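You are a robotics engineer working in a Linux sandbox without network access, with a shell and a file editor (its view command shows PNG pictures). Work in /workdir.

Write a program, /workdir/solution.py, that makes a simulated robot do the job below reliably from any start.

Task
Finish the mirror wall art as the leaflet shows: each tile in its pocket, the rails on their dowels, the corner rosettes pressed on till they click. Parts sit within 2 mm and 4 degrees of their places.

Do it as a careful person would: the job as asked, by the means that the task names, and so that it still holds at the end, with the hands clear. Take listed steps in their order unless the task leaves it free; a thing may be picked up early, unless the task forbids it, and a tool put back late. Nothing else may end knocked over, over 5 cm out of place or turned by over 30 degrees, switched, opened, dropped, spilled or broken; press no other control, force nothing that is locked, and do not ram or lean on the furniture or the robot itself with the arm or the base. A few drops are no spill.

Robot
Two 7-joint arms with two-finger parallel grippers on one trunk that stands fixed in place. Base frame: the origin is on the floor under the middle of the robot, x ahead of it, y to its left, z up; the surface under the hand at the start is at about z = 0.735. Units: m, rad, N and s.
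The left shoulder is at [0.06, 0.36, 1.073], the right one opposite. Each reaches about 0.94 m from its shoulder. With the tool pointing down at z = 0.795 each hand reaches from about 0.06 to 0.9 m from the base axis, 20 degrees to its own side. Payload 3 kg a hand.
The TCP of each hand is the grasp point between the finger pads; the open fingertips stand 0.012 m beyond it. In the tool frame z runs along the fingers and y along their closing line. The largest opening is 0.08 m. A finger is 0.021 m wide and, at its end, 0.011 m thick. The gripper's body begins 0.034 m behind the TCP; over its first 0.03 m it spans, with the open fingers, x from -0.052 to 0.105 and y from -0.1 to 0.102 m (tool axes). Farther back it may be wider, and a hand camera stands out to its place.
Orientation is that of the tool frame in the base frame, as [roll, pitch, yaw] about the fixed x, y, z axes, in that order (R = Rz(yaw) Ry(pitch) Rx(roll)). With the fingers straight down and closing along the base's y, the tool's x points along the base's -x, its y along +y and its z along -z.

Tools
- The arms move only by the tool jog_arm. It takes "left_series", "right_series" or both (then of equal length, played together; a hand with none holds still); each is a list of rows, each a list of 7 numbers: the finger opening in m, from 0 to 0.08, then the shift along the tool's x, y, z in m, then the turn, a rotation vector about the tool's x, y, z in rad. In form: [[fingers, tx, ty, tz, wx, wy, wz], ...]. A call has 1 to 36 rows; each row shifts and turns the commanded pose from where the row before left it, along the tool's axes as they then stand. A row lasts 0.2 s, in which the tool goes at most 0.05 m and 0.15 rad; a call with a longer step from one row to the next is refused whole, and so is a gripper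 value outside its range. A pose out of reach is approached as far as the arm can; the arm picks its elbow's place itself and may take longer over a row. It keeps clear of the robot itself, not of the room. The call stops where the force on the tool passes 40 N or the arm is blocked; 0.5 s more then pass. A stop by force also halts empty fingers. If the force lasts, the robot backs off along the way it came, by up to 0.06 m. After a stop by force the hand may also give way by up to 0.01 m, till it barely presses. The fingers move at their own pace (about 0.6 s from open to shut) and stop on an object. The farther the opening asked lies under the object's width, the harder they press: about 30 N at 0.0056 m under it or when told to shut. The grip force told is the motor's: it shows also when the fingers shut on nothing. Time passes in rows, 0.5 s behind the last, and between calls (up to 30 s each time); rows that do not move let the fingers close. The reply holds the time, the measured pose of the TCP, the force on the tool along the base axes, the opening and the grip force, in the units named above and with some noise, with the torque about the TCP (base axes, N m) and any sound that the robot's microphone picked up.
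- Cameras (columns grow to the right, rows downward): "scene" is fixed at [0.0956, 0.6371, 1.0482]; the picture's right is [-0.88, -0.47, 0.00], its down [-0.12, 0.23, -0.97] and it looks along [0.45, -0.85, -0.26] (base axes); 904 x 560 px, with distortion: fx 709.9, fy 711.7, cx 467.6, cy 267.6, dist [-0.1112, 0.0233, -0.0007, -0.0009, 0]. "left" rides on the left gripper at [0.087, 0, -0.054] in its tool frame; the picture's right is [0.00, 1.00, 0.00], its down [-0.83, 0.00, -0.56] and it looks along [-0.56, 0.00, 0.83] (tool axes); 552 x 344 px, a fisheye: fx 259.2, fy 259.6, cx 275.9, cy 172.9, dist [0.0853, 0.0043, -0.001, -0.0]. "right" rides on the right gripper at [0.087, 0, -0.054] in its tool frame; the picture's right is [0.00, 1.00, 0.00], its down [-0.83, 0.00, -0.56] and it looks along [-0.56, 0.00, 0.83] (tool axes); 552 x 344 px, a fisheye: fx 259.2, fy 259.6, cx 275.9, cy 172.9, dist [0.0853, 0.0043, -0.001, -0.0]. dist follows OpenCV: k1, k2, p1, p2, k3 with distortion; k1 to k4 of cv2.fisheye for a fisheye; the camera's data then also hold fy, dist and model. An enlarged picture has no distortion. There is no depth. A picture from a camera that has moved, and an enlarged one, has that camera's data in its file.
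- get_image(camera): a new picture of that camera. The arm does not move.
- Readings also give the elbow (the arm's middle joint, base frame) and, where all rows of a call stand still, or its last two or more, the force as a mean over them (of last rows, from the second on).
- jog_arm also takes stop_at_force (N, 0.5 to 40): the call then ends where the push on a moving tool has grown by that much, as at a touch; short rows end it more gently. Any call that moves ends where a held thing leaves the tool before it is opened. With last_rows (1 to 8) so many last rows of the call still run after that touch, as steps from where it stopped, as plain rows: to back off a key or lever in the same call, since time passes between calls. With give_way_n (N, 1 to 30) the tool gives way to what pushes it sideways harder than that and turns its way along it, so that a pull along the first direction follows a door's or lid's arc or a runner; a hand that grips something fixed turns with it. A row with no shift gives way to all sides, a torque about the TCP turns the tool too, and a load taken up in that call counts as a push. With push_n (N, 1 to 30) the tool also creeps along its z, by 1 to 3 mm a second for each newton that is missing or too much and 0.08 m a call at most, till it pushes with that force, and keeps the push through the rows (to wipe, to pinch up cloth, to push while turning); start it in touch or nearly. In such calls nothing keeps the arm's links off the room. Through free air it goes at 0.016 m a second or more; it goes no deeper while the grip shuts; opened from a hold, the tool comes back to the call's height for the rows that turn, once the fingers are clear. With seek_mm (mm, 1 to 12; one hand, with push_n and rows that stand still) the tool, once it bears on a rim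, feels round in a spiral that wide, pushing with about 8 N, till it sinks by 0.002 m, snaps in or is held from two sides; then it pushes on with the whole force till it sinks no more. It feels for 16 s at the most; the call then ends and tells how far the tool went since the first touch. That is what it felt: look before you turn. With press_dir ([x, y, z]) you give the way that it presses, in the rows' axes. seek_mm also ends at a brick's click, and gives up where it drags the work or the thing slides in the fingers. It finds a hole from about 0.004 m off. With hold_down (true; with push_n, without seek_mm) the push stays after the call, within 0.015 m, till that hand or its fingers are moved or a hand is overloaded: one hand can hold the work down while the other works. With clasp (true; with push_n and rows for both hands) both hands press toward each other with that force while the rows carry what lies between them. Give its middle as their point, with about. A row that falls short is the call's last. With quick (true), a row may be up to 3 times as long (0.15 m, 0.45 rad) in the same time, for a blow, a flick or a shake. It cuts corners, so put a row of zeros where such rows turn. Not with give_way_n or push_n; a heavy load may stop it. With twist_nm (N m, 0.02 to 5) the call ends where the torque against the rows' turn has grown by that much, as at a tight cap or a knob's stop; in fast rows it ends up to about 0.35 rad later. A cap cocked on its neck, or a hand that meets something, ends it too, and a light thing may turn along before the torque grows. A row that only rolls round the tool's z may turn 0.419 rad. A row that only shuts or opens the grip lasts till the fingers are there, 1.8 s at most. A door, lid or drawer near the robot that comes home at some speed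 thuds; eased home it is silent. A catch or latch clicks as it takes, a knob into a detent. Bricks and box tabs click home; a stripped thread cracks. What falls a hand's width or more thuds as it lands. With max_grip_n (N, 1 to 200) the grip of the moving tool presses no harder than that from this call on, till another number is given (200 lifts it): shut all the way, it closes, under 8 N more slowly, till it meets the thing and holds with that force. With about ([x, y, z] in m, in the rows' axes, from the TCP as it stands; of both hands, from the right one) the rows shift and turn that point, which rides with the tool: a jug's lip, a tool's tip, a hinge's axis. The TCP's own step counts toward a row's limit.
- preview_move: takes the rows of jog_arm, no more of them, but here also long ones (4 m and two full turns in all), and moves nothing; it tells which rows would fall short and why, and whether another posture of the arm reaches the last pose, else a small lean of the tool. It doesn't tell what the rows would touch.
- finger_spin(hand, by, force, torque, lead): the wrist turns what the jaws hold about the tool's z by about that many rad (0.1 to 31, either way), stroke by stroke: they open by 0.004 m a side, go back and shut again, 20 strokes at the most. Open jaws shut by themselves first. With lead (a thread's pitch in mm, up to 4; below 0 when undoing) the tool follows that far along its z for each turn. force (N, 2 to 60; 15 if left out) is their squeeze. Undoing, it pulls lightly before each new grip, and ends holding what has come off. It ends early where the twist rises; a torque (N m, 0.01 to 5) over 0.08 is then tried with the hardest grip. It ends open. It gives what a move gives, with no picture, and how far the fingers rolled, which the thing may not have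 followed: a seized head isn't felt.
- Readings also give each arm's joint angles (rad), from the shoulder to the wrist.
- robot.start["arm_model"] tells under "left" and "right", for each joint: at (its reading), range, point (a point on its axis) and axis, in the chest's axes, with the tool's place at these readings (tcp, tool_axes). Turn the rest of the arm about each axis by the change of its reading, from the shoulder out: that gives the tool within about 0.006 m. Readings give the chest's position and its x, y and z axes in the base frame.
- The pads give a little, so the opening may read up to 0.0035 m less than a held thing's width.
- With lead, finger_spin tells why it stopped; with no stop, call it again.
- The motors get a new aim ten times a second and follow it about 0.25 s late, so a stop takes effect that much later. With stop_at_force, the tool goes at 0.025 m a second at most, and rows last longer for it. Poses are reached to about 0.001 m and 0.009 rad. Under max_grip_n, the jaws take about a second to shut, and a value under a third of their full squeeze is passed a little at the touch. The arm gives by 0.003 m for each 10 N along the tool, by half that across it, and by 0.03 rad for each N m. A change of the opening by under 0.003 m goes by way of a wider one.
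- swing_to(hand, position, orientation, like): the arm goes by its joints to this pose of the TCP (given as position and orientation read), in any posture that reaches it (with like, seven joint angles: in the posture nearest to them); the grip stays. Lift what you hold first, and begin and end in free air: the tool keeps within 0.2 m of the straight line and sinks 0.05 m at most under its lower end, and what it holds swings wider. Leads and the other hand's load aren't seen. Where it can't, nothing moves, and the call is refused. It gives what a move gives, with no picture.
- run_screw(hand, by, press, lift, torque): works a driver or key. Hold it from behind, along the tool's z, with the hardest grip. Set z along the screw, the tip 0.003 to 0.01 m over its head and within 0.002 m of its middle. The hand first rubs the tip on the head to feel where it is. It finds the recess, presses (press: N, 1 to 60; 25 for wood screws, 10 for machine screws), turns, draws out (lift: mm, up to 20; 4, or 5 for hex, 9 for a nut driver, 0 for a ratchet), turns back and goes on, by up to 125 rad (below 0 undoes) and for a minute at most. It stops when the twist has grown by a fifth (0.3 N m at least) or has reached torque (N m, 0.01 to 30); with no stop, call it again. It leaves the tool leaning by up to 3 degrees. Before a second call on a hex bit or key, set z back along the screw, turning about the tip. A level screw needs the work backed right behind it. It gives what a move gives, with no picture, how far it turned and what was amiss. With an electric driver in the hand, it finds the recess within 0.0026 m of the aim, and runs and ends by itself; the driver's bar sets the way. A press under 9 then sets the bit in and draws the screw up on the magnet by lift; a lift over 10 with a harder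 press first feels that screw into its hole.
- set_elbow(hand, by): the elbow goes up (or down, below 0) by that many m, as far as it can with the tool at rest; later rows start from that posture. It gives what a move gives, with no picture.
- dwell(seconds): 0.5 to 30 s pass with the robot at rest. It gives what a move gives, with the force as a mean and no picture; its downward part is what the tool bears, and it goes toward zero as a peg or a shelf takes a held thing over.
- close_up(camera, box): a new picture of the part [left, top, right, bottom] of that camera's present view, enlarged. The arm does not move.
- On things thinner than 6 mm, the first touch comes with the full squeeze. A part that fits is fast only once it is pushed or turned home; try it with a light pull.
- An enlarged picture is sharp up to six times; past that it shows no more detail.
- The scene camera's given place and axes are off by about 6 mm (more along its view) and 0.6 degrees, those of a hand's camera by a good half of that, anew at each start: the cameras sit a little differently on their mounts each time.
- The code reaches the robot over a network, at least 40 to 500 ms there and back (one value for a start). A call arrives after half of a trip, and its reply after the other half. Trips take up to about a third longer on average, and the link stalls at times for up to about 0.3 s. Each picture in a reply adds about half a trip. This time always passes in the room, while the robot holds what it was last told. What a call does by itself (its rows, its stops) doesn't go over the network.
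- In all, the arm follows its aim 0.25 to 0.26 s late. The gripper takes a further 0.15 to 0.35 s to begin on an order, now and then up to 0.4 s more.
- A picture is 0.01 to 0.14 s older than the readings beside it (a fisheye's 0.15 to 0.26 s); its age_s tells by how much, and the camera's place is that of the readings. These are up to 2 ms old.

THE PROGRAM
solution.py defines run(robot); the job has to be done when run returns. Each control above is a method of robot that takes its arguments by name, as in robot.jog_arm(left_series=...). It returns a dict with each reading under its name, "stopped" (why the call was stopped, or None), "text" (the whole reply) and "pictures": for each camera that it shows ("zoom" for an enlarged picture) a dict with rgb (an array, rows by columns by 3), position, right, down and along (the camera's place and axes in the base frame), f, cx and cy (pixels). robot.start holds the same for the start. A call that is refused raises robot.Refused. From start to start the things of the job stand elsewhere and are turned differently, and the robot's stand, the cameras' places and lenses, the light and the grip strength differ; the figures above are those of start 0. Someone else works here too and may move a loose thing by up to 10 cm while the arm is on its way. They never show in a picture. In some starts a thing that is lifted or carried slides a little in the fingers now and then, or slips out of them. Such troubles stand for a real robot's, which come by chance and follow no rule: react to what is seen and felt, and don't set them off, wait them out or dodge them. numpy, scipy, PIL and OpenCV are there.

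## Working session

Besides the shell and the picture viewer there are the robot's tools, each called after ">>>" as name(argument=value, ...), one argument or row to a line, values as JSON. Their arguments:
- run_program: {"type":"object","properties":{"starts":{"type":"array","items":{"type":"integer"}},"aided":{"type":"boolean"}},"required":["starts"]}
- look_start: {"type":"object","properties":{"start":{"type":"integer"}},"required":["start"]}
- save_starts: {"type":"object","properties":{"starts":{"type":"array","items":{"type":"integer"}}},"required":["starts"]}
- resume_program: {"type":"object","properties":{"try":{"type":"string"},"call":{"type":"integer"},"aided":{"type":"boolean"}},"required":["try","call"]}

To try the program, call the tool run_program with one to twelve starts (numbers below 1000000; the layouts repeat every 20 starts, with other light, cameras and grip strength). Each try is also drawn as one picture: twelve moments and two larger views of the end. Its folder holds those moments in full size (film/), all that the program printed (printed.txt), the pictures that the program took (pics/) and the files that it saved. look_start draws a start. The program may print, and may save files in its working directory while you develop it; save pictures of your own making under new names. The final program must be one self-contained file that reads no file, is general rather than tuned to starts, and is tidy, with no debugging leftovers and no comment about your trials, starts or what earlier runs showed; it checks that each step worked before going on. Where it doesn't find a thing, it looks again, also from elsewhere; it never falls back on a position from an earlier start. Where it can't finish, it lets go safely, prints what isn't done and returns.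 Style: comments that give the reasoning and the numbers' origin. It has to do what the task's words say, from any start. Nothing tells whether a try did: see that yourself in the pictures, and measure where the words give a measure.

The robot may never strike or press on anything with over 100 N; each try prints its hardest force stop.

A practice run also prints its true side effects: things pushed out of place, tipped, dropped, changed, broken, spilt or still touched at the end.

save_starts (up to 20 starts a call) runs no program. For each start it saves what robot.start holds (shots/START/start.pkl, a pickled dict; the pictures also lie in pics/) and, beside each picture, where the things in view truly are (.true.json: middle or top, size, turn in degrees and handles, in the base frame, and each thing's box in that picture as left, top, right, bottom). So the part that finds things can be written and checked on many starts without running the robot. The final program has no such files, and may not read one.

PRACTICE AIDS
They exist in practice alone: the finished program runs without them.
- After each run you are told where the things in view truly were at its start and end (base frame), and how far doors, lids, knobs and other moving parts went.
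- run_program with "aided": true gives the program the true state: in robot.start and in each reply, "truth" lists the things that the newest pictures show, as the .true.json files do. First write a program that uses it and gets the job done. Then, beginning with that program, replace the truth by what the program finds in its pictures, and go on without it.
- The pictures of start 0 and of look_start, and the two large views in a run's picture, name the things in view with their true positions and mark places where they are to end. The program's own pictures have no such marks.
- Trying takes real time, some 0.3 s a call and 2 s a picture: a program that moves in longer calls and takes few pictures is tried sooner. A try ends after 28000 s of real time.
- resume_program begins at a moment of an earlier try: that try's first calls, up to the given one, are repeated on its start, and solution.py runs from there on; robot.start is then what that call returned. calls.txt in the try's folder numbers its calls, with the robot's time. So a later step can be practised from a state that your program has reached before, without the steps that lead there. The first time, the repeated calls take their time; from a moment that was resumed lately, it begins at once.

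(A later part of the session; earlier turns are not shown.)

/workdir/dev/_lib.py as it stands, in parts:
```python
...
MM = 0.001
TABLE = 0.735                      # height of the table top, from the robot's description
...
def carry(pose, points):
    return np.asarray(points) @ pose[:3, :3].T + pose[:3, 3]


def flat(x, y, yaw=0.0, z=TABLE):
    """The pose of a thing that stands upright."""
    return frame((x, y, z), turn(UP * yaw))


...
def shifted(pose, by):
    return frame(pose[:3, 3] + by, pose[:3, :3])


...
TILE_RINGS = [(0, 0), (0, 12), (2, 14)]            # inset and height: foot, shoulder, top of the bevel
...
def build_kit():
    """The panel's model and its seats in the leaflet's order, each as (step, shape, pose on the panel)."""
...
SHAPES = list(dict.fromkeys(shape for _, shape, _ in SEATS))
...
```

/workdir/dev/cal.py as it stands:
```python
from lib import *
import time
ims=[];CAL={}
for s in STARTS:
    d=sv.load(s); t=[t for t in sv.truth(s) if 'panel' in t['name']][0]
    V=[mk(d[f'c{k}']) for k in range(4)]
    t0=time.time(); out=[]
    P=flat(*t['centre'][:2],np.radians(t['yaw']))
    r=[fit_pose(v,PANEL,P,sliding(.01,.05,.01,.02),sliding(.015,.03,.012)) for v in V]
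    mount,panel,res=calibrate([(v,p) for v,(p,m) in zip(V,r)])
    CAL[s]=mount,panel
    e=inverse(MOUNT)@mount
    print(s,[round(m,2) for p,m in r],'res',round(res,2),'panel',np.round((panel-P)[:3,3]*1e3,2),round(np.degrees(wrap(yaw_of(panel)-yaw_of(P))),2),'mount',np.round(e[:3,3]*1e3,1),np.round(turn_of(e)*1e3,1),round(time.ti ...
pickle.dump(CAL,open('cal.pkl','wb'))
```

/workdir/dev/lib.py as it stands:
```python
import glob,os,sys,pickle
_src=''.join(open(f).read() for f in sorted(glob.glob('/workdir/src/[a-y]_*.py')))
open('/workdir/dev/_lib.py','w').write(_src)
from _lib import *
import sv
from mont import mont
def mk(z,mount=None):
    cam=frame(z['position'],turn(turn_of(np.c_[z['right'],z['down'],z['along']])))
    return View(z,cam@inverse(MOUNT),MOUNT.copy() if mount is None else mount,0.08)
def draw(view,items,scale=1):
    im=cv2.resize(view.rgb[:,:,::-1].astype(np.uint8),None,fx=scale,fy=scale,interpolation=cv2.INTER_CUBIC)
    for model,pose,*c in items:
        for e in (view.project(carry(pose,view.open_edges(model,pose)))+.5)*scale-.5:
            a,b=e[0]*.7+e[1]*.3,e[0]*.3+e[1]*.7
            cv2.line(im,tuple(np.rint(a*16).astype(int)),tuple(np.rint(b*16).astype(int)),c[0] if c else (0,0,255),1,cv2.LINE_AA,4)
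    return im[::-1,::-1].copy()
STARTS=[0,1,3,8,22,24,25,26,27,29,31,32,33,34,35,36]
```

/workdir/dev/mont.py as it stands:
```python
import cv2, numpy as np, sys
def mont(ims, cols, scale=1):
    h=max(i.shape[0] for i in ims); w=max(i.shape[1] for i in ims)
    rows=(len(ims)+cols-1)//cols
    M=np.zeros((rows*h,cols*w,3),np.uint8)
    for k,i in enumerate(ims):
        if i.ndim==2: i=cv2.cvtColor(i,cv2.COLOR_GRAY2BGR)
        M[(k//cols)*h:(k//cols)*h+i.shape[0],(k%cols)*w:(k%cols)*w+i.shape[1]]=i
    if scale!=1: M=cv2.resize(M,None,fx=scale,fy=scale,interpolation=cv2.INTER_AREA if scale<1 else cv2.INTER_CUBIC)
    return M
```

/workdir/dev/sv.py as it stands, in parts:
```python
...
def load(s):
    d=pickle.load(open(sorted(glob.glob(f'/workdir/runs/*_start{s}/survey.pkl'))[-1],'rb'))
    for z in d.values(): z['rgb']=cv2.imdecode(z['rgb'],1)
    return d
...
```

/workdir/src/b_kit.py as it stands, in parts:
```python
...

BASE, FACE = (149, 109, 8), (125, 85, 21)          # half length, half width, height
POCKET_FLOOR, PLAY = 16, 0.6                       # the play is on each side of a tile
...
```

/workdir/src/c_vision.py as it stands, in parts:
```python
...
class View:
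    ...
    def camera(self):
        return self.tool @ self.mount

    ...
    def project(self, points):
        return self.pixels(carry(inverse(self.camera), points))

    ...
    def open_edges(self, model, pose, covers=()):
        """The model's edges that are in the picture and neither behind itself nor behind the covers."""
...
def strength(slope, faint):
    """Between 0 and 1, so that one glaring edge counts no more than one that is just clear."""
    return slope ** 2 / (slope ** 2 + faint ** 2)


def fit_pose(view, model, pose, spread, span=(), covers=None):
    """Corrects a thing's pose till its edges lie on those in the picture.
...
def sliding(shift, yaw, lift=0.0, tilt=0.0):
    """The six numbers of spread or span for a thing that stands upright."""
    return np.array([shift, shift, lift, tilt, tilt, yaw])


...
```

```bash
cd /workdir/src && cat >> c_vision.py <<'E'

def search(view, shapes, spot, radius, yaw=0.0, swing=np.pi):
    """Tries each shape at each place and turn near a spot; returns (match, shape, pose), the best first.

    The picture is laid flat at the height of the shapes' shoulder, where a part's outline is the same
    wherever it stands. Each cell of that map tells how strong an edge it holds in each of 12 directions.
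    """
    cell, fine, level = 1 * MM, 3, TABLE + 0.85 * shapes[0].height
    steps = int(radius / cell)
    half = steps + int((max(shape.radius for shape in shapes) + 2 * shapes[0].height) / cell)
    axis = (np.arange(fine * (2 * half + 1)) - fine * half - fine // 2) * cell / fine
    x, y = np.meshgrid(spot[0] + axis, spot[1] + axis)
    pixels = view.project(np.stack([x, y, np.full_like(x, level)], -1)).astype(np.float32)
    laid = cv2.remap(view.tone, pixels, None, cv2.INTER_CUBIC, borderMode=cv2.BORDER_REPLICATE)
    eye = view.camera[:3, 3]
    pixel = np.linalg.norm(eye - [*spot[:2], level]) / view.f / (cell / fine)
    dx, dy = (cv2.Sobel(laid, cv2.CV_32F, *order, scale=max(pixel, 0.7) / 8) for order in ((1, 0), (0, 1)))
    cos2, sin2 = (cv2.GaussianBlur(part.sum(2), (0, 0), 1.2) for part in (dx * dx - dy * dy, 2 * dx * dy))
    sharp, angle = strength(np.hypot(cos2, sin2) ** 0.5, 3.0), np.arctan2(sin2, cos2) / 2
    maps = np.array([cv2.blur(sharp * np.exp(-16 * np.sin(angle - k * np.pi / 12) ** 2), (fine, fine))[1::fine, 1::fine]
                     for k in range(12)], np.float32)
    windows = np.lib.stride_tricks.sliding_window_view(maps, (2 * steps + 1,) * 2, axis=(1, 2))
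    found = []
    for shape in shapes:
        reach, best = min(swing, shape.period / 2), (-1.0, None)
        for angle in yaw + np.linspace(-reach, reach, 1 + int(2 * reach * shape.radius / (2 * MM))):
            pose = flat(*spot[:2], angle)
            ends = carry(pose, view.open_edges(shape, pose)) - eye
            if len(ends) < 8:
                continue
            ends = (eye + ends * (level - eye[2]) / ends[..., 2:])[..., :2] - spot[:2]
            along = ends[:, 1] - ends[:, 0]
            direction = np.rint(np.arctan2(along[:, 0], -along[:, 1]) * 12 / np.pi).astype(int) % 12
            column, row = (np.rint(ends.mean(1) / cell).astype(int) + half - steps).clip(0, 2 * (half - steps)).T
            scores = windows[direction, row, column].mean(0)
            if scores.max() > best[0]:
                row, column = np.unravel_index(scores.argmax(), scores.shape)
                best = scores.max(), shifted(pose, np.array([column - steps, row - steps, 0]) * cell)
        if best[1] is not None:
            found.append((best[0], shape, best[1]))
    refined = []
    for _, shape, pose in sorted(found, key=lambda item: -item[0])[:5]:
        swing = 2.5 * MM / shape.radius if shape.period else 0
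        pose, match = fit_pose(view, shape, pose, sliding(3 * MM, 2 * swing, 0.3 * MM), sliding(2 * MM, swing))
        refined.append((match, shape, pose))
    return sorted(refined, key=lambda item: -item[0])

E
cd /workdir/dev && cat > tt.py <<'E'
from lib import *
import time
CAL=pickle.load(open('cal.pkl','rb'))
TL=SHAPES[:10]; out=[]; bad=[]; t0=time.time()
for s in STARTS[4:]:
    d=sv.load(s); mount,panel=CAL[s]
    for n,z in d.items():
        if n[0]!='t' or 'tile' not in z['thing']['name']: continue
        t=z['thing']; v=mk(z,mount); name=f"{t['name'].split()[0]} tile {t['size'][0]*1e3:.0f} x {t['size'][1]*1e3:.0f}"
        r=search(v,TL,np.array(t['centre'])+np.random.randn(3)*.003,0.012)
        ok=r[0][1].name==name
        out.append((s,n,r[0][1].name,r[0][2],r[0][0],r[1][0],ok))
        if not ok or r[0][0]-r[1][0]<0.1 or r[0][0]<0.6:
            print(s,n,name,[(round(m,2),sh.name) for m,sh,p in r[:3]]); bad.append(draw(v,[(r[0][1],r[0][2])]))
print(len(out),sum(o[-1] for o in out),np.percentile([o[4] for o in out],[0,10,50,90]),np.percentile([o[5] for o in out],[0,50,90,100]),(time.time()-t0)/len(out))
pickle.dump(out,open('tiles.pkl','wb'))
if bad: cv2.imwrite('t.png',mont(bad[:12],4,.8))
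E
python3 tt.py
```

```text
22 t1 gold tile 47 x 20 [(0.76, 'gold tile 47 x 20'), (0.71, 'black tile 40 x 20'), (0.58, 'silver tile 57 x 20')]
22 t8 black tile 55 x 24 [(0.62, 'black tile 55 x 24'), (0.57, 'silver tile 45 x 24'), (0.49, 'gold tile 58 x 24')]
24 t3 silver tile 57 x 20 [(0.62, 'silver tile 57 x 20'), (0.52, 'black tile 40 x 20'), (0.51, 'gold tile 58 x 24')]
25 t1 gold tile 47 x 20 [(0.76, 'gold tile 47 x 20'), (0.66, 'black tile 40 x 20'), (0.56, 'black tile 55 x 24')]
25 t3 silver tile 57 x 20 [(0.66, 'silver tile 57 x 20'), (0.6, 'black tile 40 x 20'), (0.6, 'gold tile 47 x 20')]
25 t7 black tile 61 x 30 [(0.62, 'black tile 61 x 30'), (0.52, 'silver tile 50 x 30'), (0.45, 'gold tile 60 x 30')]
25 t8 black tile 55 x 24 [(0.63, 'black tile 55 x 24'), (0.55, 'silver tile 45 x 24'), (0.49, 'gold tile 60 x 30')]
26 t3 silver tile 57 x 20 [(0.79, 'silver tile 57 x 20'), (0.73, 'black tile 40 x 20'), (0.66, 'gold tile 58 x 24')]
27 t3 silver tile 57 x 20 [(0.72, 'silver tile 57 x 20'), (0.65, 'gold tile 58 x 24'), (0.64, 'black tile 40 x 20')]
27 t8 black tile 55 x 24 [(0.7, 'black tile 55 x 24'), (0.6, 'silver tile 45 x 24'), (0.51, 'gold tile 58 x 24')]
29 t3 silver tile 57 x 20 [(0.69, 'silver tile 57 x 20'), (0.66, 'gold tile 47 x 20'), (0.63, 'gold tile 58 x 24')]
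29 t7 black tile 61 x 30 [(0.7, 'black tile 61 x 30'), (0.64, 'silver tile 50 x 30'), (0.61, 'gold tile 60 x 30')]
31 t1 gold tile 47 x 20 [(0.8, 'gold tile 47 x 20'), (0.75, 'black tile 40 x 20'), (0.53, 'silver tile 57 x 20')]
31 t5 gold tile 60 x 30 [(0.72, 'gold tile 60 x 30'), (0.64, 'silver tile 53 x 30'), (0.56, 'black tile 61 x 30')]
32 t4 silver tile 53 x 30 [(0.72, 'silver tile 53 x 30'), (0.68, 'gold tile 60 x 30'), (0.57, 'black tile 61 x 30')]
32 t7 black tile 61 x 30 [(0.65, 'black tile 61 x 30'), (0.58, 'gold tile 60 x 30'), (0.56, 'silver tile 50 x 30')]
32 t8 black tile 55 x 24 [(0.59, 'black tile 55 x 24'), (0.49, 'silver tile 45 x 24'), (0.48, 'silver tile 53 x 30')]
32 t10 gold tile 58 x 24 [(0.73, 'gold tile 58 x 24'), (0.71, 'silver tile 45 x 24'), (0.58, 'silver tile 57 x 20')]
33 t8 black tile 55 x 24 [(0.58, 'black tile 55 x 24'), (0.55, 'silver tile 45 x 24'), (0.52, 'gold tile 47 x 20')]
35 t1 gold tile 47 x 20 [(0.73, 'gold tile 47 x 20'), (0.67, 'black tile 40 x 20'), (0.51, 'silver tile 57 x 20')]
35 t3 silver tile 57 x 20 [(0.71, 'silver tile 57 x 20'), (0.64, 'gold tile 47 x 20'), (0.57, 'gold tile 58 x 24')]
36 t10 gold tile 58 x 24 [(0.74, 'gold tile 58 x 24'), (0.64, 'silver tile 45 x 24'), (0.52, 'silver tile 57 x 20')]
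96 96 [0.58191923 0.64542288 0.73472598 0.80151826] [0.46210467 0.57821373 0.66294813 0.75460677] 0.9731462424000105
```

```bash
cd /workdir/dev && cat > bev.py <<'E'
from lib import *
import _lib
CAL=pickle.load(open('cal.pkl','rb')); out=pickle.load(open('tiles.pkl','rb'))
D={s:sv.load(s) for s in STARTS[4:]}
V=[(mk(D[s][n],CAL[s][0]),name,shifted(p,[0,0,CAL[s][1][2,3]-p[2,3]])) for s,n,name,p,*_ in out]
def ev(rings,dz=0,full=False):
    _lib.TILE_RINGS[:]=rings; S={sh.name:sh for _,sh,_ in build_kit()[1]}
    r=[fit_pose(v,S[name],shifted(p,[0,0,dz]),sliding(.003,.1,.00001),sliding(.0015,.03)) for v,name,p in V[::2]]
    return r if full else round(np.mean([m for p,m in r]),3)
if __name__=='__main__':
  for b in (1.5,2,2.5):
    for zs in (11,11.5,12,12.5):
        print(b,zs,[ev([(0,0),(0,zs),(b,14)],dz) for dz in (0,-.0008)],flush=True)
E
python3 bev.py
```

```text
1.5 11 [np.float64(0.721), np.float64(0.712)]
1.5 11.5 [np.float64(0.732), np.float64(0.731)]
1.5 12 [np.float64(0.752), np.float64(0.754)]
1.5 12.5 [np.float64(0.726), np.float64(0.752)]
2 11 [np.float64(0.723), np.float64(0.701)]
2 11.5 [np.float64(0.744), np.float64(0.719)]
2 12 [np.float64(0.735), np.float64(0.713)]
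2 12.5 [np.float64(0.709), np.float64(0.717)]
2.5 11 [np.float64(0.672), np.float64(0.618)]
2.5 11.5 [np.float64(0.647), np.float64(0.623)]
2.5 12 [np.float64(0.654), np.float64(0.632)]
2.5 12.5 [np.float64(0.649), np.float64(0.652)]
```

```bash
cd /workdir/dev && python3 - <<'E'
from bev import *
from scipy.optimize import minimize
f=lambda x:-np.mean([m for p,m in ev([(x[0],0),(x[1],x[2]),(x[3],x[4])],x[5]*1e-3,True)])
x0=np.array([0,0,12.2,1.6,14,-.4])
r=minimize(f,x0,method='Nelder-Mead',options=dict(initial_simplex=np.vstack([x0,x0+.3*np.eye(6)]),maxfev=150))
print(r.x.round(2),r.fun); x=r.x
R=ev([(x[0],0),(x[1],x[2]),(x[3],x[4])],x[5]*1e-3,True); S={sh.name:sh for _,sh,_ in build_kit()[1]}
ims=[draw(v,[(S[n],p)],2)[250:850,250:850] for (v,n,_),(p,m) in list(zip(V[::2],R))[::6]]
cv2.imwrite('t.png',mont(ims,4,.8))
E
```

```text
[ 3.000e-02 -1.000e-02  1.217e+01  1.590e+00  1.412e+01 -4.800e-01] -0.7703060677183601
```

View /workdir/dev/t.png

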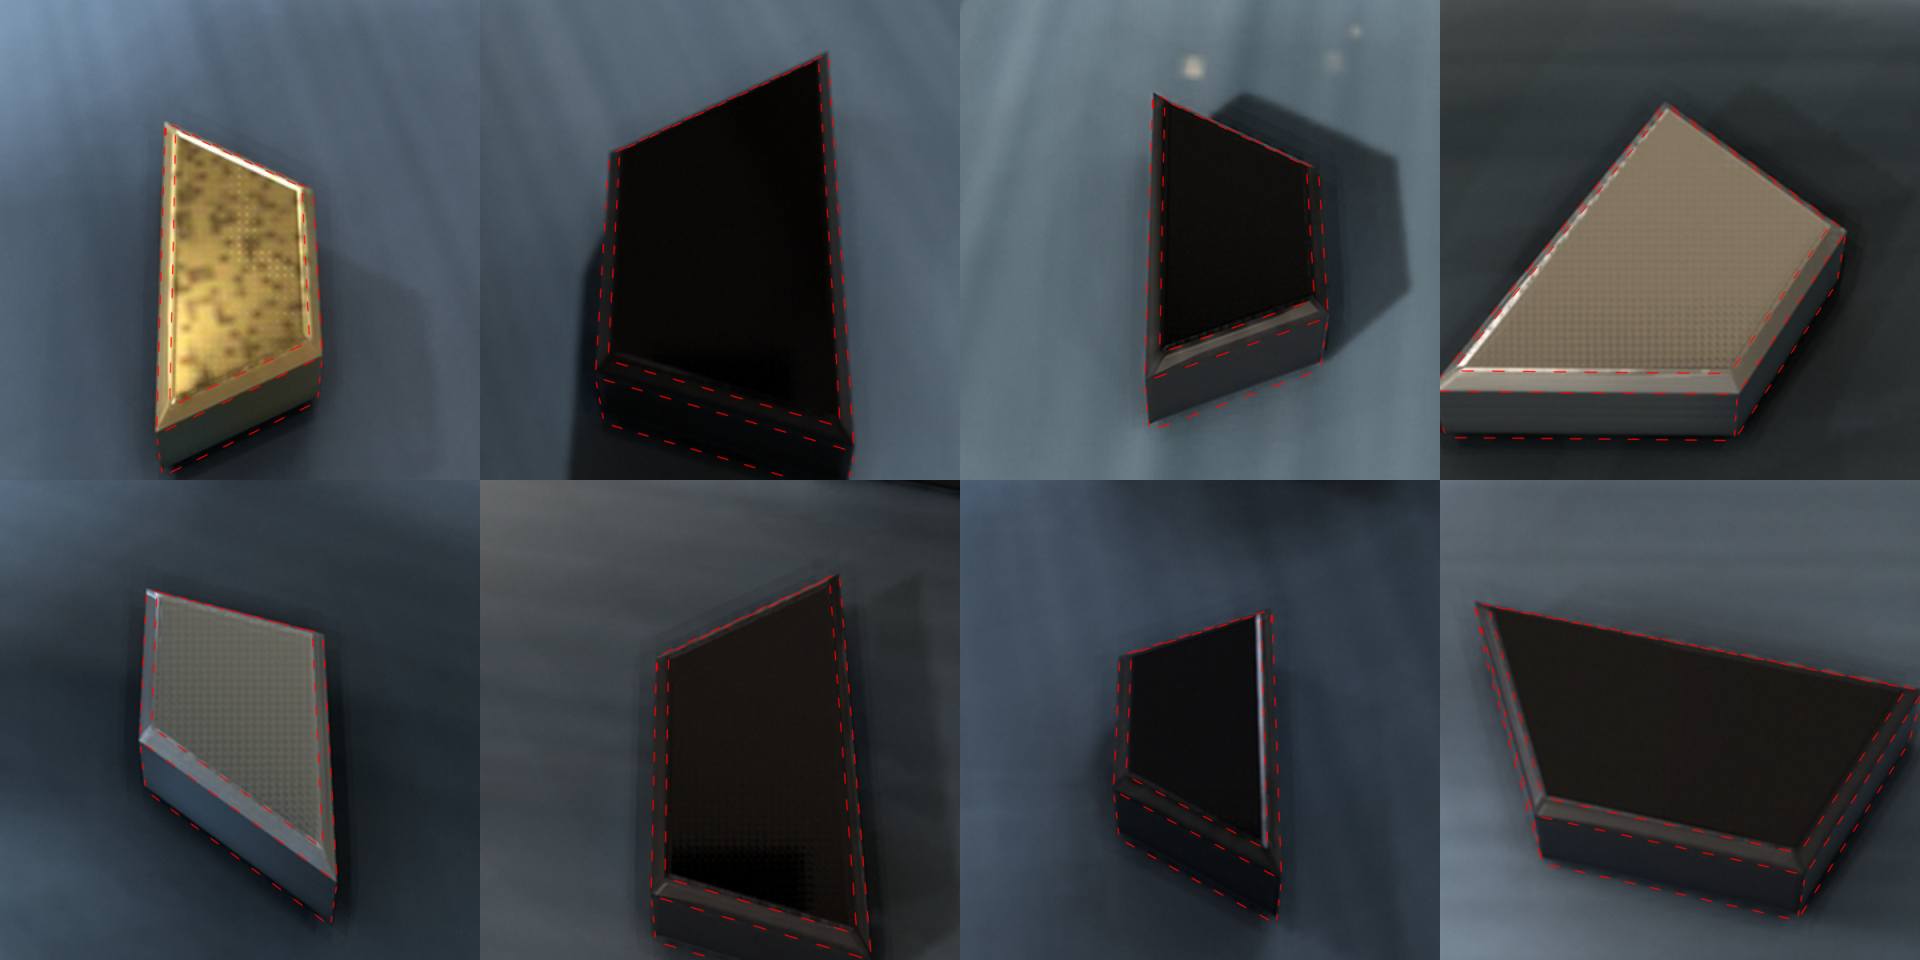

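```bash
cd /workdir/src && sed -i 's/^TILE_RINGS = .*/TILE_RINGS = [(0, 0.3), (0, 12.2), (1.6, 14)]      # inset and height: foot, shoulder, top of the bevel/; s/(125, 85, 21) /(125, 85, 21.4)/' b_kit.py && cd ../dev && python3 cal.py | tail -3 && python3 - <<'E'
from lib import *
ims=[]
for s in (26,27,34,3):
    d=sv.load(s)
    for k in range(6):
        im=d[f's{k}']['rgb'].astype(np.float32); im=cv2.GaussianBlur(im,(0,0),1)
        b=np.log((im[...,2]+6)/(im[...,0]+6))
        ims.append(cv2.applyColorMap(np.clip((b+0.4)*255,0,255).astype(np.uint8),cv2.COLORMAP_TURBO)[::-1,::-1])
bar=cv2.applyColorMap(np.tile(np.linspace(0,255,1980).astype(np.uint8),(20,1)),cv2.COLORMAP_TURBO)
bar[:,::198]=0
M=mont(ims,6,0.6)[:,:1980]
cv2.imwrite('t.png',np.vstack([M,bar]))
E
```

```text
34 [0.92, 0.91, 0.85, 0.91] res 0.15 panel [0.51 0.44 0.17] -0.2 mount [ 1.1 -2.1  0.2] [ 3.3 -0.1  2.2] 0.5
35 [0.91, 0.91, 0.84, 0.91] res 0.17 panel [ 0.05 -0.52  0.89] -0.18 mount [-2.8 -1.6 -2.7] [-4.3  0.1  2.5] 0.5
36 [0.87, 0.93, 0.9, 0.92] res 0.17 panel [ 0.07 -0.02  0.55] 0.48 mount [ 1.9 -1.7  4.5] [ 5.1 -0.7 -3.8] 0.5
```

View /workdir/dev/t.png

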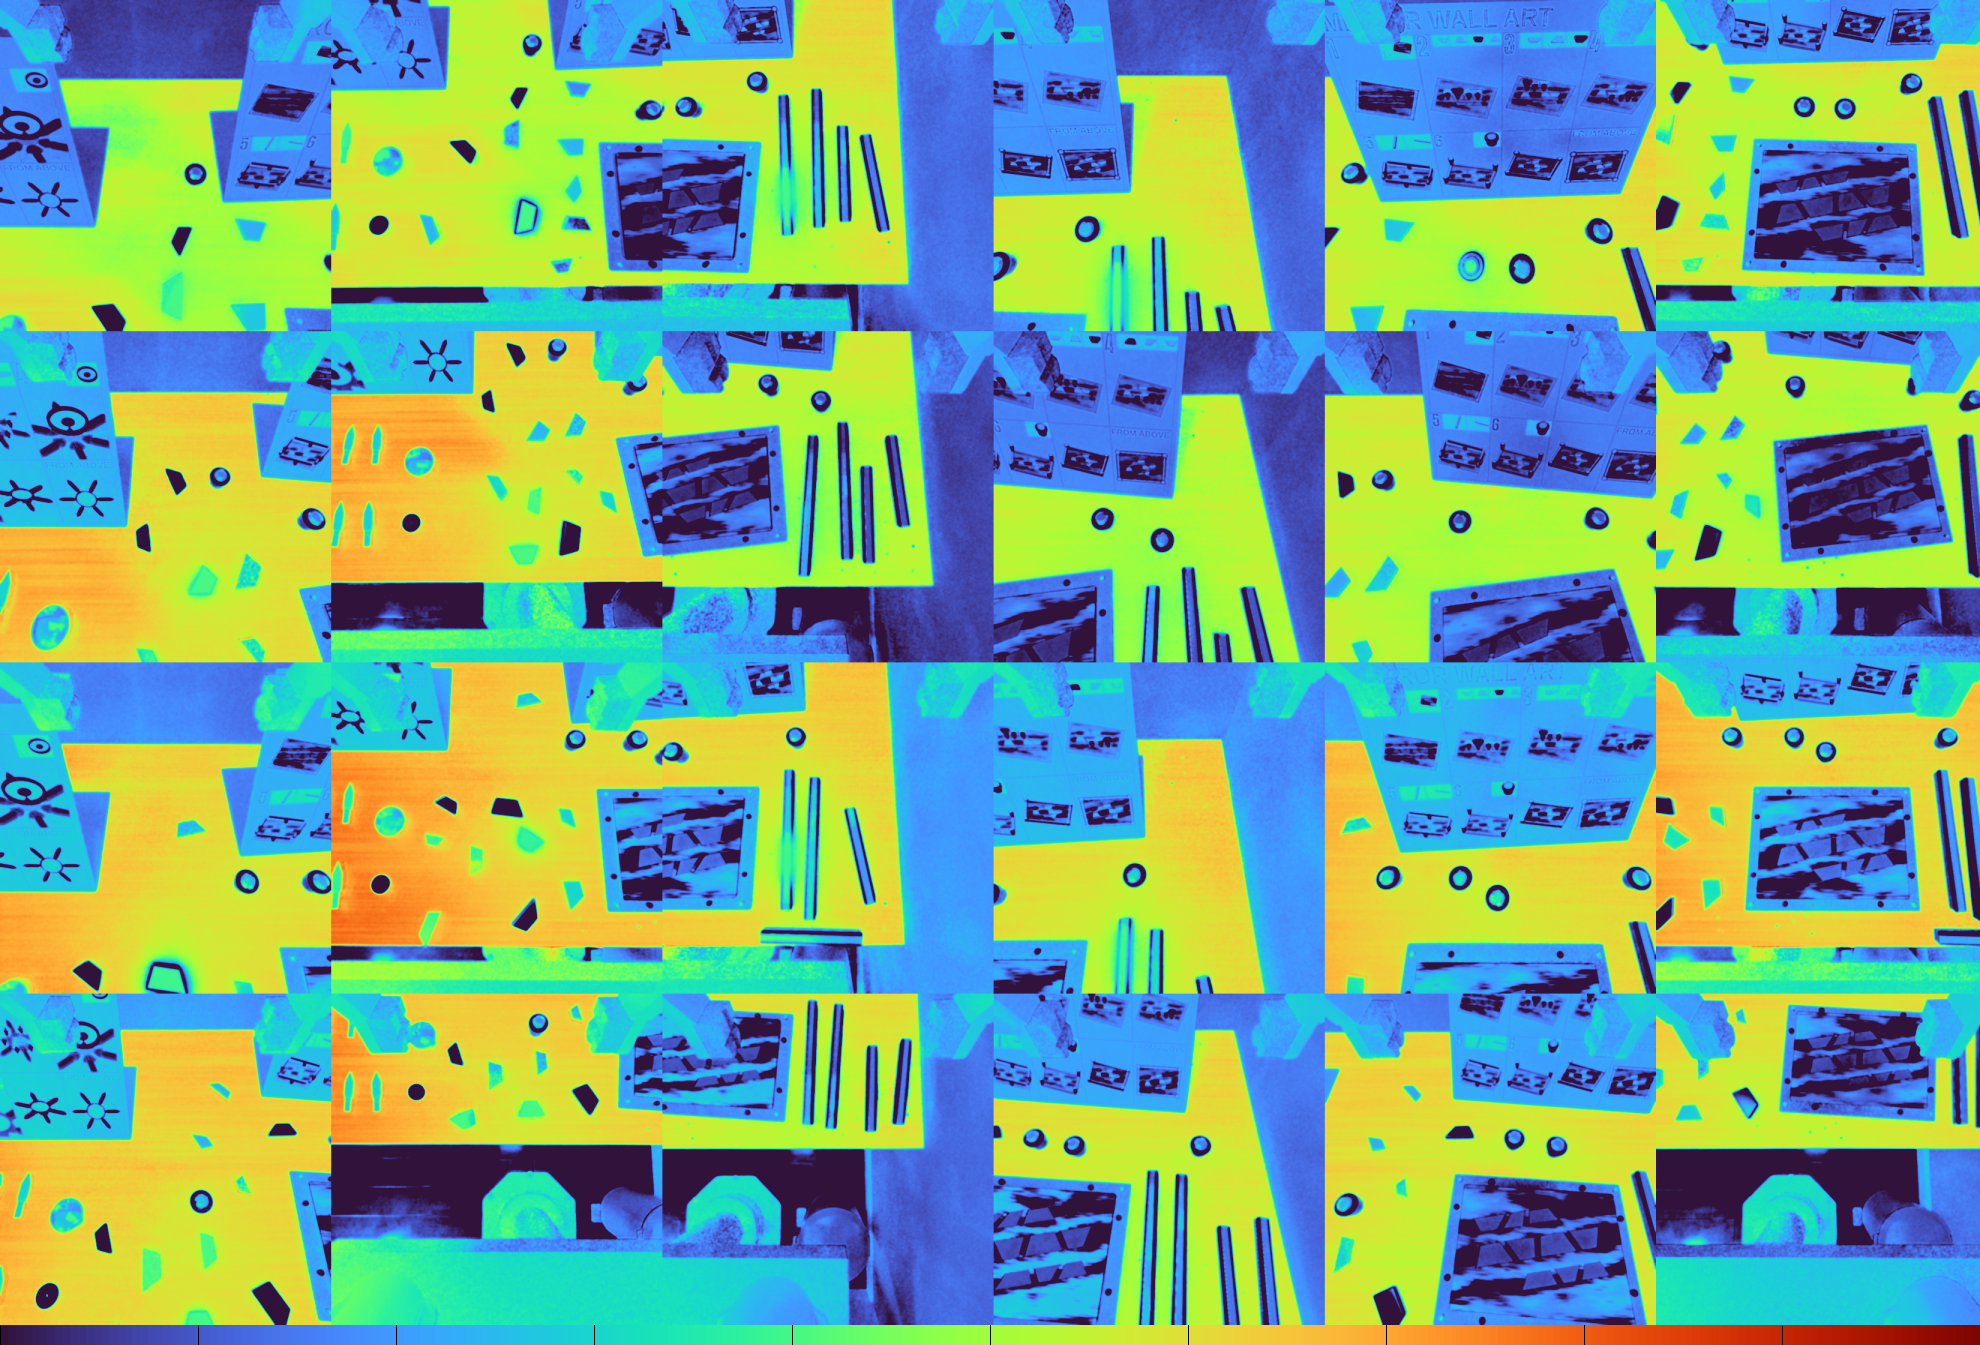

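```bash
cd /workdir/dev && python3 - <<'E'
from lib import *
for s in STARTS:
    d=sv.load(s); o=[]
    for k in range(6):
        im=cv2.GaussianBlur(d[f's{k}']['rgb'].astype(np.float32),(0,0),1.5)
        b=np.log((im[...,2]+6)/(im[...,0]+6))
        m=b>0.08; hi=np.percentile(b,85)
        o.append(f"{np.percentile(b[m],5):.2f}/{np.median(b[m]):.2f}/{np.percentile(b[~m],50):.2f}")
    print(s,o,np.median(im[m],0).round())
E
```

```text
0 ['0.21/0.25/-0.11', '0.21/0.27/-0.07', '0.20/0.30/-0.16', '0.23/0.34/-0.10', '0.25/0.32/-0.09', '0.19/0.30/-0.08'] [ 99. 118. 135.]
1 ['0.18/0.26/-0.09', '0.18/0.27/-0.04', '0.15/0.28/-0.12', '0.19/0.28/-0.09', '0.22/0.29/-0.08', '0.17/0.29/-0.05'] [ 85. 103. 115.]
3 ['0.17/0.22/-0.14', '0.17/0.23/-0.11', '0.10/0.16/-0.27', '0.10/0.17/-0.23', '0.14/0.18/-0.23', '0.13/0.18/-0.24'] [110. 121. 135.]
8 ['0.09/0.13/-0.23', '0.09/0.13/-0.28', '0.12/0.17/-0.30', '0.12/0.19/-0.22', '0.15/0.19/-0.22', '0.14/0.18/-0.26'] [109. 121. 133.]
22 ['0.19/0.24/-0.13', '0.18/0.27/-0.17', '0.12/0.26/-0.12', '0.15/0.25/-0.14', '0.21/0.27/-0.15', '0.11/0.27/-0.13'] [116. 136. 156.]
24 ['0.10/0.14/-0.26', '0.12/0.15/-0.24', '0.14/0.20/-0.28', '0.14/0.19/-0.26', '0.16/0.20/-0.21', '0.15/0.20/-0.24'] [ 83.  94. 103.]
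25 ['0.19/0.23/-0.09', '0.18/0.24/-0.17', '0.17/0.28/-0.23', '0.17/0.31/-0.13', '0.20/0.25/-0.14', '0.16/0.24/-0.24'] [ 85. 102. 114.]
26 ['0.09/0.11/-0.23', '0.10/0.15/-0.21', '0.10/0.17/-0.26', '0.10/0.16/-0.27', '0.10/0.15/-0.23', '0.12/0.16/-0.23'] [76. 85. 89.]
27 ['0.16/0.21/-0.18', '0.16/0.22/-0.14', '0.09/0.13/-0.31', '0.09/0.12/-0.27', '0.10/0.13/-0.26', '0.11/0.14/-0.28'] [ 87.  97. 102.]
29 ['0.17/0.27/-0.13', '0.11/0.29/-0.10', '0.13/0.27/-0.12', '0.17/0.27/-0.13', '0.21/0.29/-0.10', '0.12/0.29/-0.12'] [ 81.  98. 110.]
31 ['0.16/0.19/-0.22', '0.15/0.21/-0.15', '0.12/0.21/-0.19', '0.13/0.20/-0.19', '0.18/0.22/-0.19', '0.16/0.23/-0.18'] [ 90. 103. 115.]
32 ['0.11/0.15/-0.24', '0.12/0.17/-0.20', '0.10/0.14/-0.31', '0.09/0.13/-0.30', '0.11/0.14/-0.27', '0.11/0.14/-0.29'] [ 86.  94. 100.]
33 ['0.15/0.22/-0.16', '0.17/0.23/-0.12', '0.11/0.19/-0.24', '0.11/0.18/-0.23', '0.14/0.19/-0.18', '0.16/0.20/-0.18'] [102. 114. 126.]
34 ['0.16/0.21/-0.18', '0.15/0.25/-0.12', '0.12/0.21/-0.19', '0.13/0.20/-0.20', '0.16/0.21/-0.17', '0.16/0.23/-0.17'] [75. 86. 97.]
35 ['0.22/0.28/-0.12', '0.20/0.28/-0.08', '0.11/0.18/-0.21', '0.11/0.18/-0.21', '0.17/0.20/-0.21', '0.15/0.20/-0.21'] [ 97. 110. 122.]
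36 ['0.12/0.18/-0.19', '0.13/0.19/-0.18', '0.12/0.20/-0.27', '0.13/0.20/-0.21', '0.15/0.19/-0.21', '0.14/0.19/-0.22'] [105. 119. 130.]
```

```bash
cd /workdir/dev && python3 - <<'E'
from lib import *
ims=[cv2.imread(f'../shots/{s}/pics/000_scene.png') for s in (2,4,6,9)]
cv2.imwrite('t.png',mont(ims,2,1))
E
```

```text
(no output)
```

View /workdir/dev/t.png

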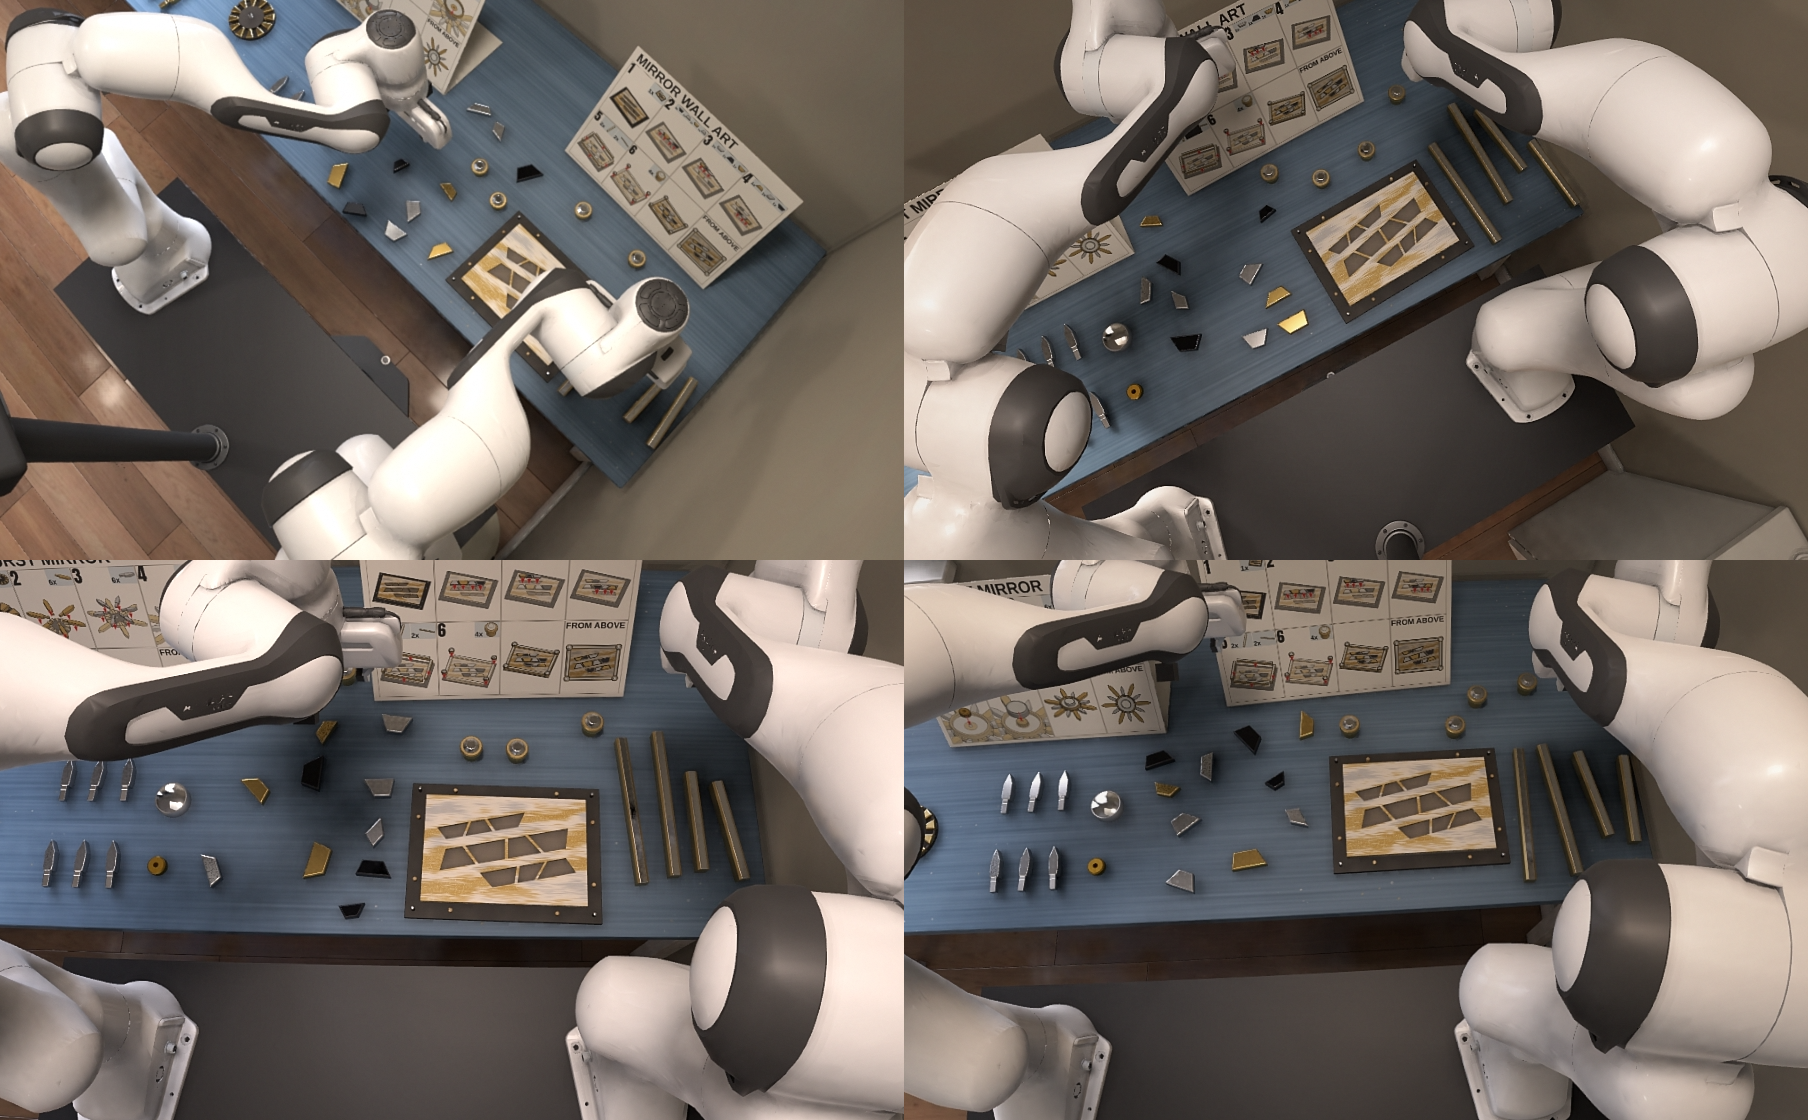

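```bash
cd /workdir/dev && python3 - <<'E'
import json,numpy as np,cv2
c=json.load(open('../shots/2/pics/000_scene.json')); 
K=np.array([[c['f'],0,c['cx']],[0,c['fy'],c['cy']],[0,0,1]]); R=np.c_[c['right'],c['down'],c['along']]; C=np.array(c['position'])
P=np.array([[566,151],[700,288],[803,202],[639,46]],float)
r=[R@np.r_[p,1] for p in cv2.undistortPoints(P[:,None],K,np.array(c['dist']))[:,0]]
a,b=[C+x*(0.735-C[2])/x[2] for x in r[:2]]; print(a,b,np.linalg.norm(a-b)); u=(b-a)/np.linalg.norm(b-a)
from scipy.optimize import least_squares
n=np.cross(u,[0,0,-1]); n*=np.sign(n[0])
def f(x):
    o=[]
    for p,ray in ((b,r[2]),(a,r[3])):
        q=p+n*x[0]+[0,0,x[1]]-C; o+=list(q/np.linalg.norm(q)-ray/np.linalg.norm(ray))
    return o
s=least_squares(f,[.1,.2]); print(s.x,np.degrees(np.arctan2(*s.x)),np.hypot(*s.x),s.fun)
E
python3 - <<'E'
import pickle
s=pickle.load(open('/workdir/shots/0/start.pkl','rb')); print(s['arm_model']['right']); print(s.keys())
E
```

```text
[ 0.79391671 -0.08880271  0.735     ] [ 0.7727614  -0.49815214  0.735     ] 0.4098957192395711
[0.13998961 0.27775124] 26.748595264660967 0.31103510990461636 [-0.000761    0.00076557 -0.00054891  0.00082996  0.00015373  0.00056211]
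{'at': [-0.12863, -0.56514, 0.04433, 2.79026, 0.02985, 0.9163, -0.10978], 'range': [[-2.86234, 2.86234], [-1.72788, 1.72788], [-2.86234, 2.86234], [0.10472, 3.03687], [-2.86234, 2.86234], [-0.57596, 3.12414], [-3.64774, 2.07694]], 'point': [[0.06, -0.36, 0.0], [0.06, -0.36, 0.0], [-0.1078, -0.3383, 0.2669], [-0.0383, -0.3436, 0.311], [0.3147, -0.3799, 0.1426], [0.3147, -0.3799, 0.1426], [0.4021, -0.3895, 0.0356]], 'axis': [[0.0, 0.0, 1.0], [0.1282, 0.9917, 0.0], [-0.5311, 0.0687, 0.8445], [0.091, 0.9956, -0.0237], [0.7885, -0.0866, -0.6089], [0.1091, 0.994, 0.0], [-0.0001, 0.0, -1.0]], 'slides': [False, False, False, False, False, False, False], 'tcp': [0.4021, -0.3895, -0.0644], 'tool_axes': [[-1.0, -0.0004, 0.0001], [-0.0004, 1.0, 0.0], [-0.0001, 0.0, -1.0]]}
dict_keys(['stopped', 'text', 'time', 'left_position', 'left_orientation', 'left_ft_force', 'left_wrist_torque', 'left_grip_width', 'left_grip_force', 'left_joint angles', 'left_elbow', 'right_position', 'right_orientation', 'right_ft_force', 'right_wrist_torque', 'right_grip_width', 'right_grip_force', 'right_joint angles', 'right_elbow', 'chest position', 'chest axes', 'pictures', 'arm_model'])
```

```bash
cd /workdir/dev && python3 - <<'E'
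import pickle,numpy as np
for s in range(20):
    d=pickle.load(open(f'/workdir/shots/{s}/start.pkl','rb')); print(s,np.round(d['pictures']['scene']['position'],2),np.round(d['left_position'],2),np.round(d['right_position'],2),np.round(d['arm_model']['right']['point'][0],3),d['chest position'])
E
```

```text
0 [0.1  0.64 1.05] [0.41 0.06 1.05] [ 0.4  -0.39  1.01] [ 0.06 -0.36  0.  ] [-0.0, -0.0001, 1.073]
1 [0.19 0.67 1.12] [ 0.63 -0.01  1.01] [ 0.52 -0.44  1.06] [ 0.06 -0.36  0.  ] [-0.0, 0.0001, 1.073]
2 [ 0.2  -0.38  2.17] [0.54 0.11 1.02] [ 0.49 -0.42  1.05] [ 0.06 -0.36  0.  ] [-0.0001, 0.0001, 1.0731]
3 [ 0.18 -0.02  1.77] [0.68 0.04 0.98] [ 0.48 -0.44  1.08] [ 0.06 -0.36  0.  ] [0.0002, -0.0, 1.0729]
4 [ 0.08 -0.07  1.8 ] [ 0.62 -0.02  1.04] [ 0.47 -0.44  1.04] [ 0.06 -0.36  0.  ] [0.0001, 0.0, 1.0731]
5 [ 0.38 -0.4   1.79] [0.41 0.04 1.08] [ 0.46 -0.44  0.99] [ 0.06 -0.36  0.  ] [0.0, -0.0, 1.073]
6 [ 0.02 -0.12  1.76] [0.48 0.06 1.03] [ 0.48 -0.45  1.02] [ 0.06 -0.36  0.  ] [0.0, -0.0001, 1.0729]
7 [ 0.07 -0.08  1.78] [0.55 0.1  0.98] [ 0.44 -0.37  1.05] [ 0.06 -0.36  0.  ] [0.0, -0.0, 1.0731]
8 [ 0.46 -0.57  1.76] [0.57 0.02 1.06] [ 0.55 -0.43  1.03] [ 0.06 -0.36  0.  ] [0.0001, 0.0, 1.073]
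9 [ 0.01 -0.13  1.78] [0.61 0.11 0.99] [ 0.49 -0.47  1.04] [ 0.06 -0.36  0.  ] [0.0, 0.0001, 1.0732]
10 [0.34 0.66 1.16] [ 0.54 -0.    1.05] [ 0.5  -0.49  1.07] [ 0.06 -0.36  0.  ] [-0.0, 0.0, 1.0732]
11 [0.14 0.05 1.78] [0.56 0.07 0.98] [ 0.54 -0.38  1.  ] [ 0.06 -0.36  0.  ] [0.0, -0.0001, 1.0731]
12 [-0.09 -0.02  1.49] [0.51 0.13 0.98] [ 0.53 -0.32  1.04] [ 0.06 -0.36  0.  ] [0.0, -0.0, 1.073]
13 [-0.11  0.25  1.66] [0.59 0.16 1.02] [ 0.54 -0.3   1.01] [ 0.06 -0.36  0.  ] [0.0, 0.0, 1.0728]
14 [ 0.17 -0.29  1.81] [0.48 0.08 1.06] [ 0.42 -0.32  0.99] [ 0.06 -0.36  0.  ] [0.0, -0.0, 1.073]
15 [-0.15  0.25  1.56] [0.54 0.13 1.03] [ 0.48 -0.38  1.07] [ 0.06 -0.36  0.  ] [-0.0, 0.0, 1.0729]
16 [ 0.1  -0.4   2.14] [0.59 0.1  0.98] [ 0.48 -0.42  1.  ] [ 0.06 -0.36  0.  ] [-0.0001, 0.0001, 1.0731]
17 [-0.34  1.82  1.32] [0.58 0.02 0.98] [ 0.38 -0.35  1.05] [ 0.06 -0.36  0.  ] [0.0, 0.0, 1.0729]
18 [-0.04  0.23  1.65] [0.62 0.11 1.07] [ 0.39 -0.35  1.04] [ 0.06 -0.36  0.  ] [-0.0, -0.0001, 1.0729]
19 [-0.65  1.69  1.23] [0.48 0.04 1.04] [ 0.56 -0.42  1.03] [ 0.06 -0.36  0.  ] [-0.0003, 0.0, 1.0731]
```

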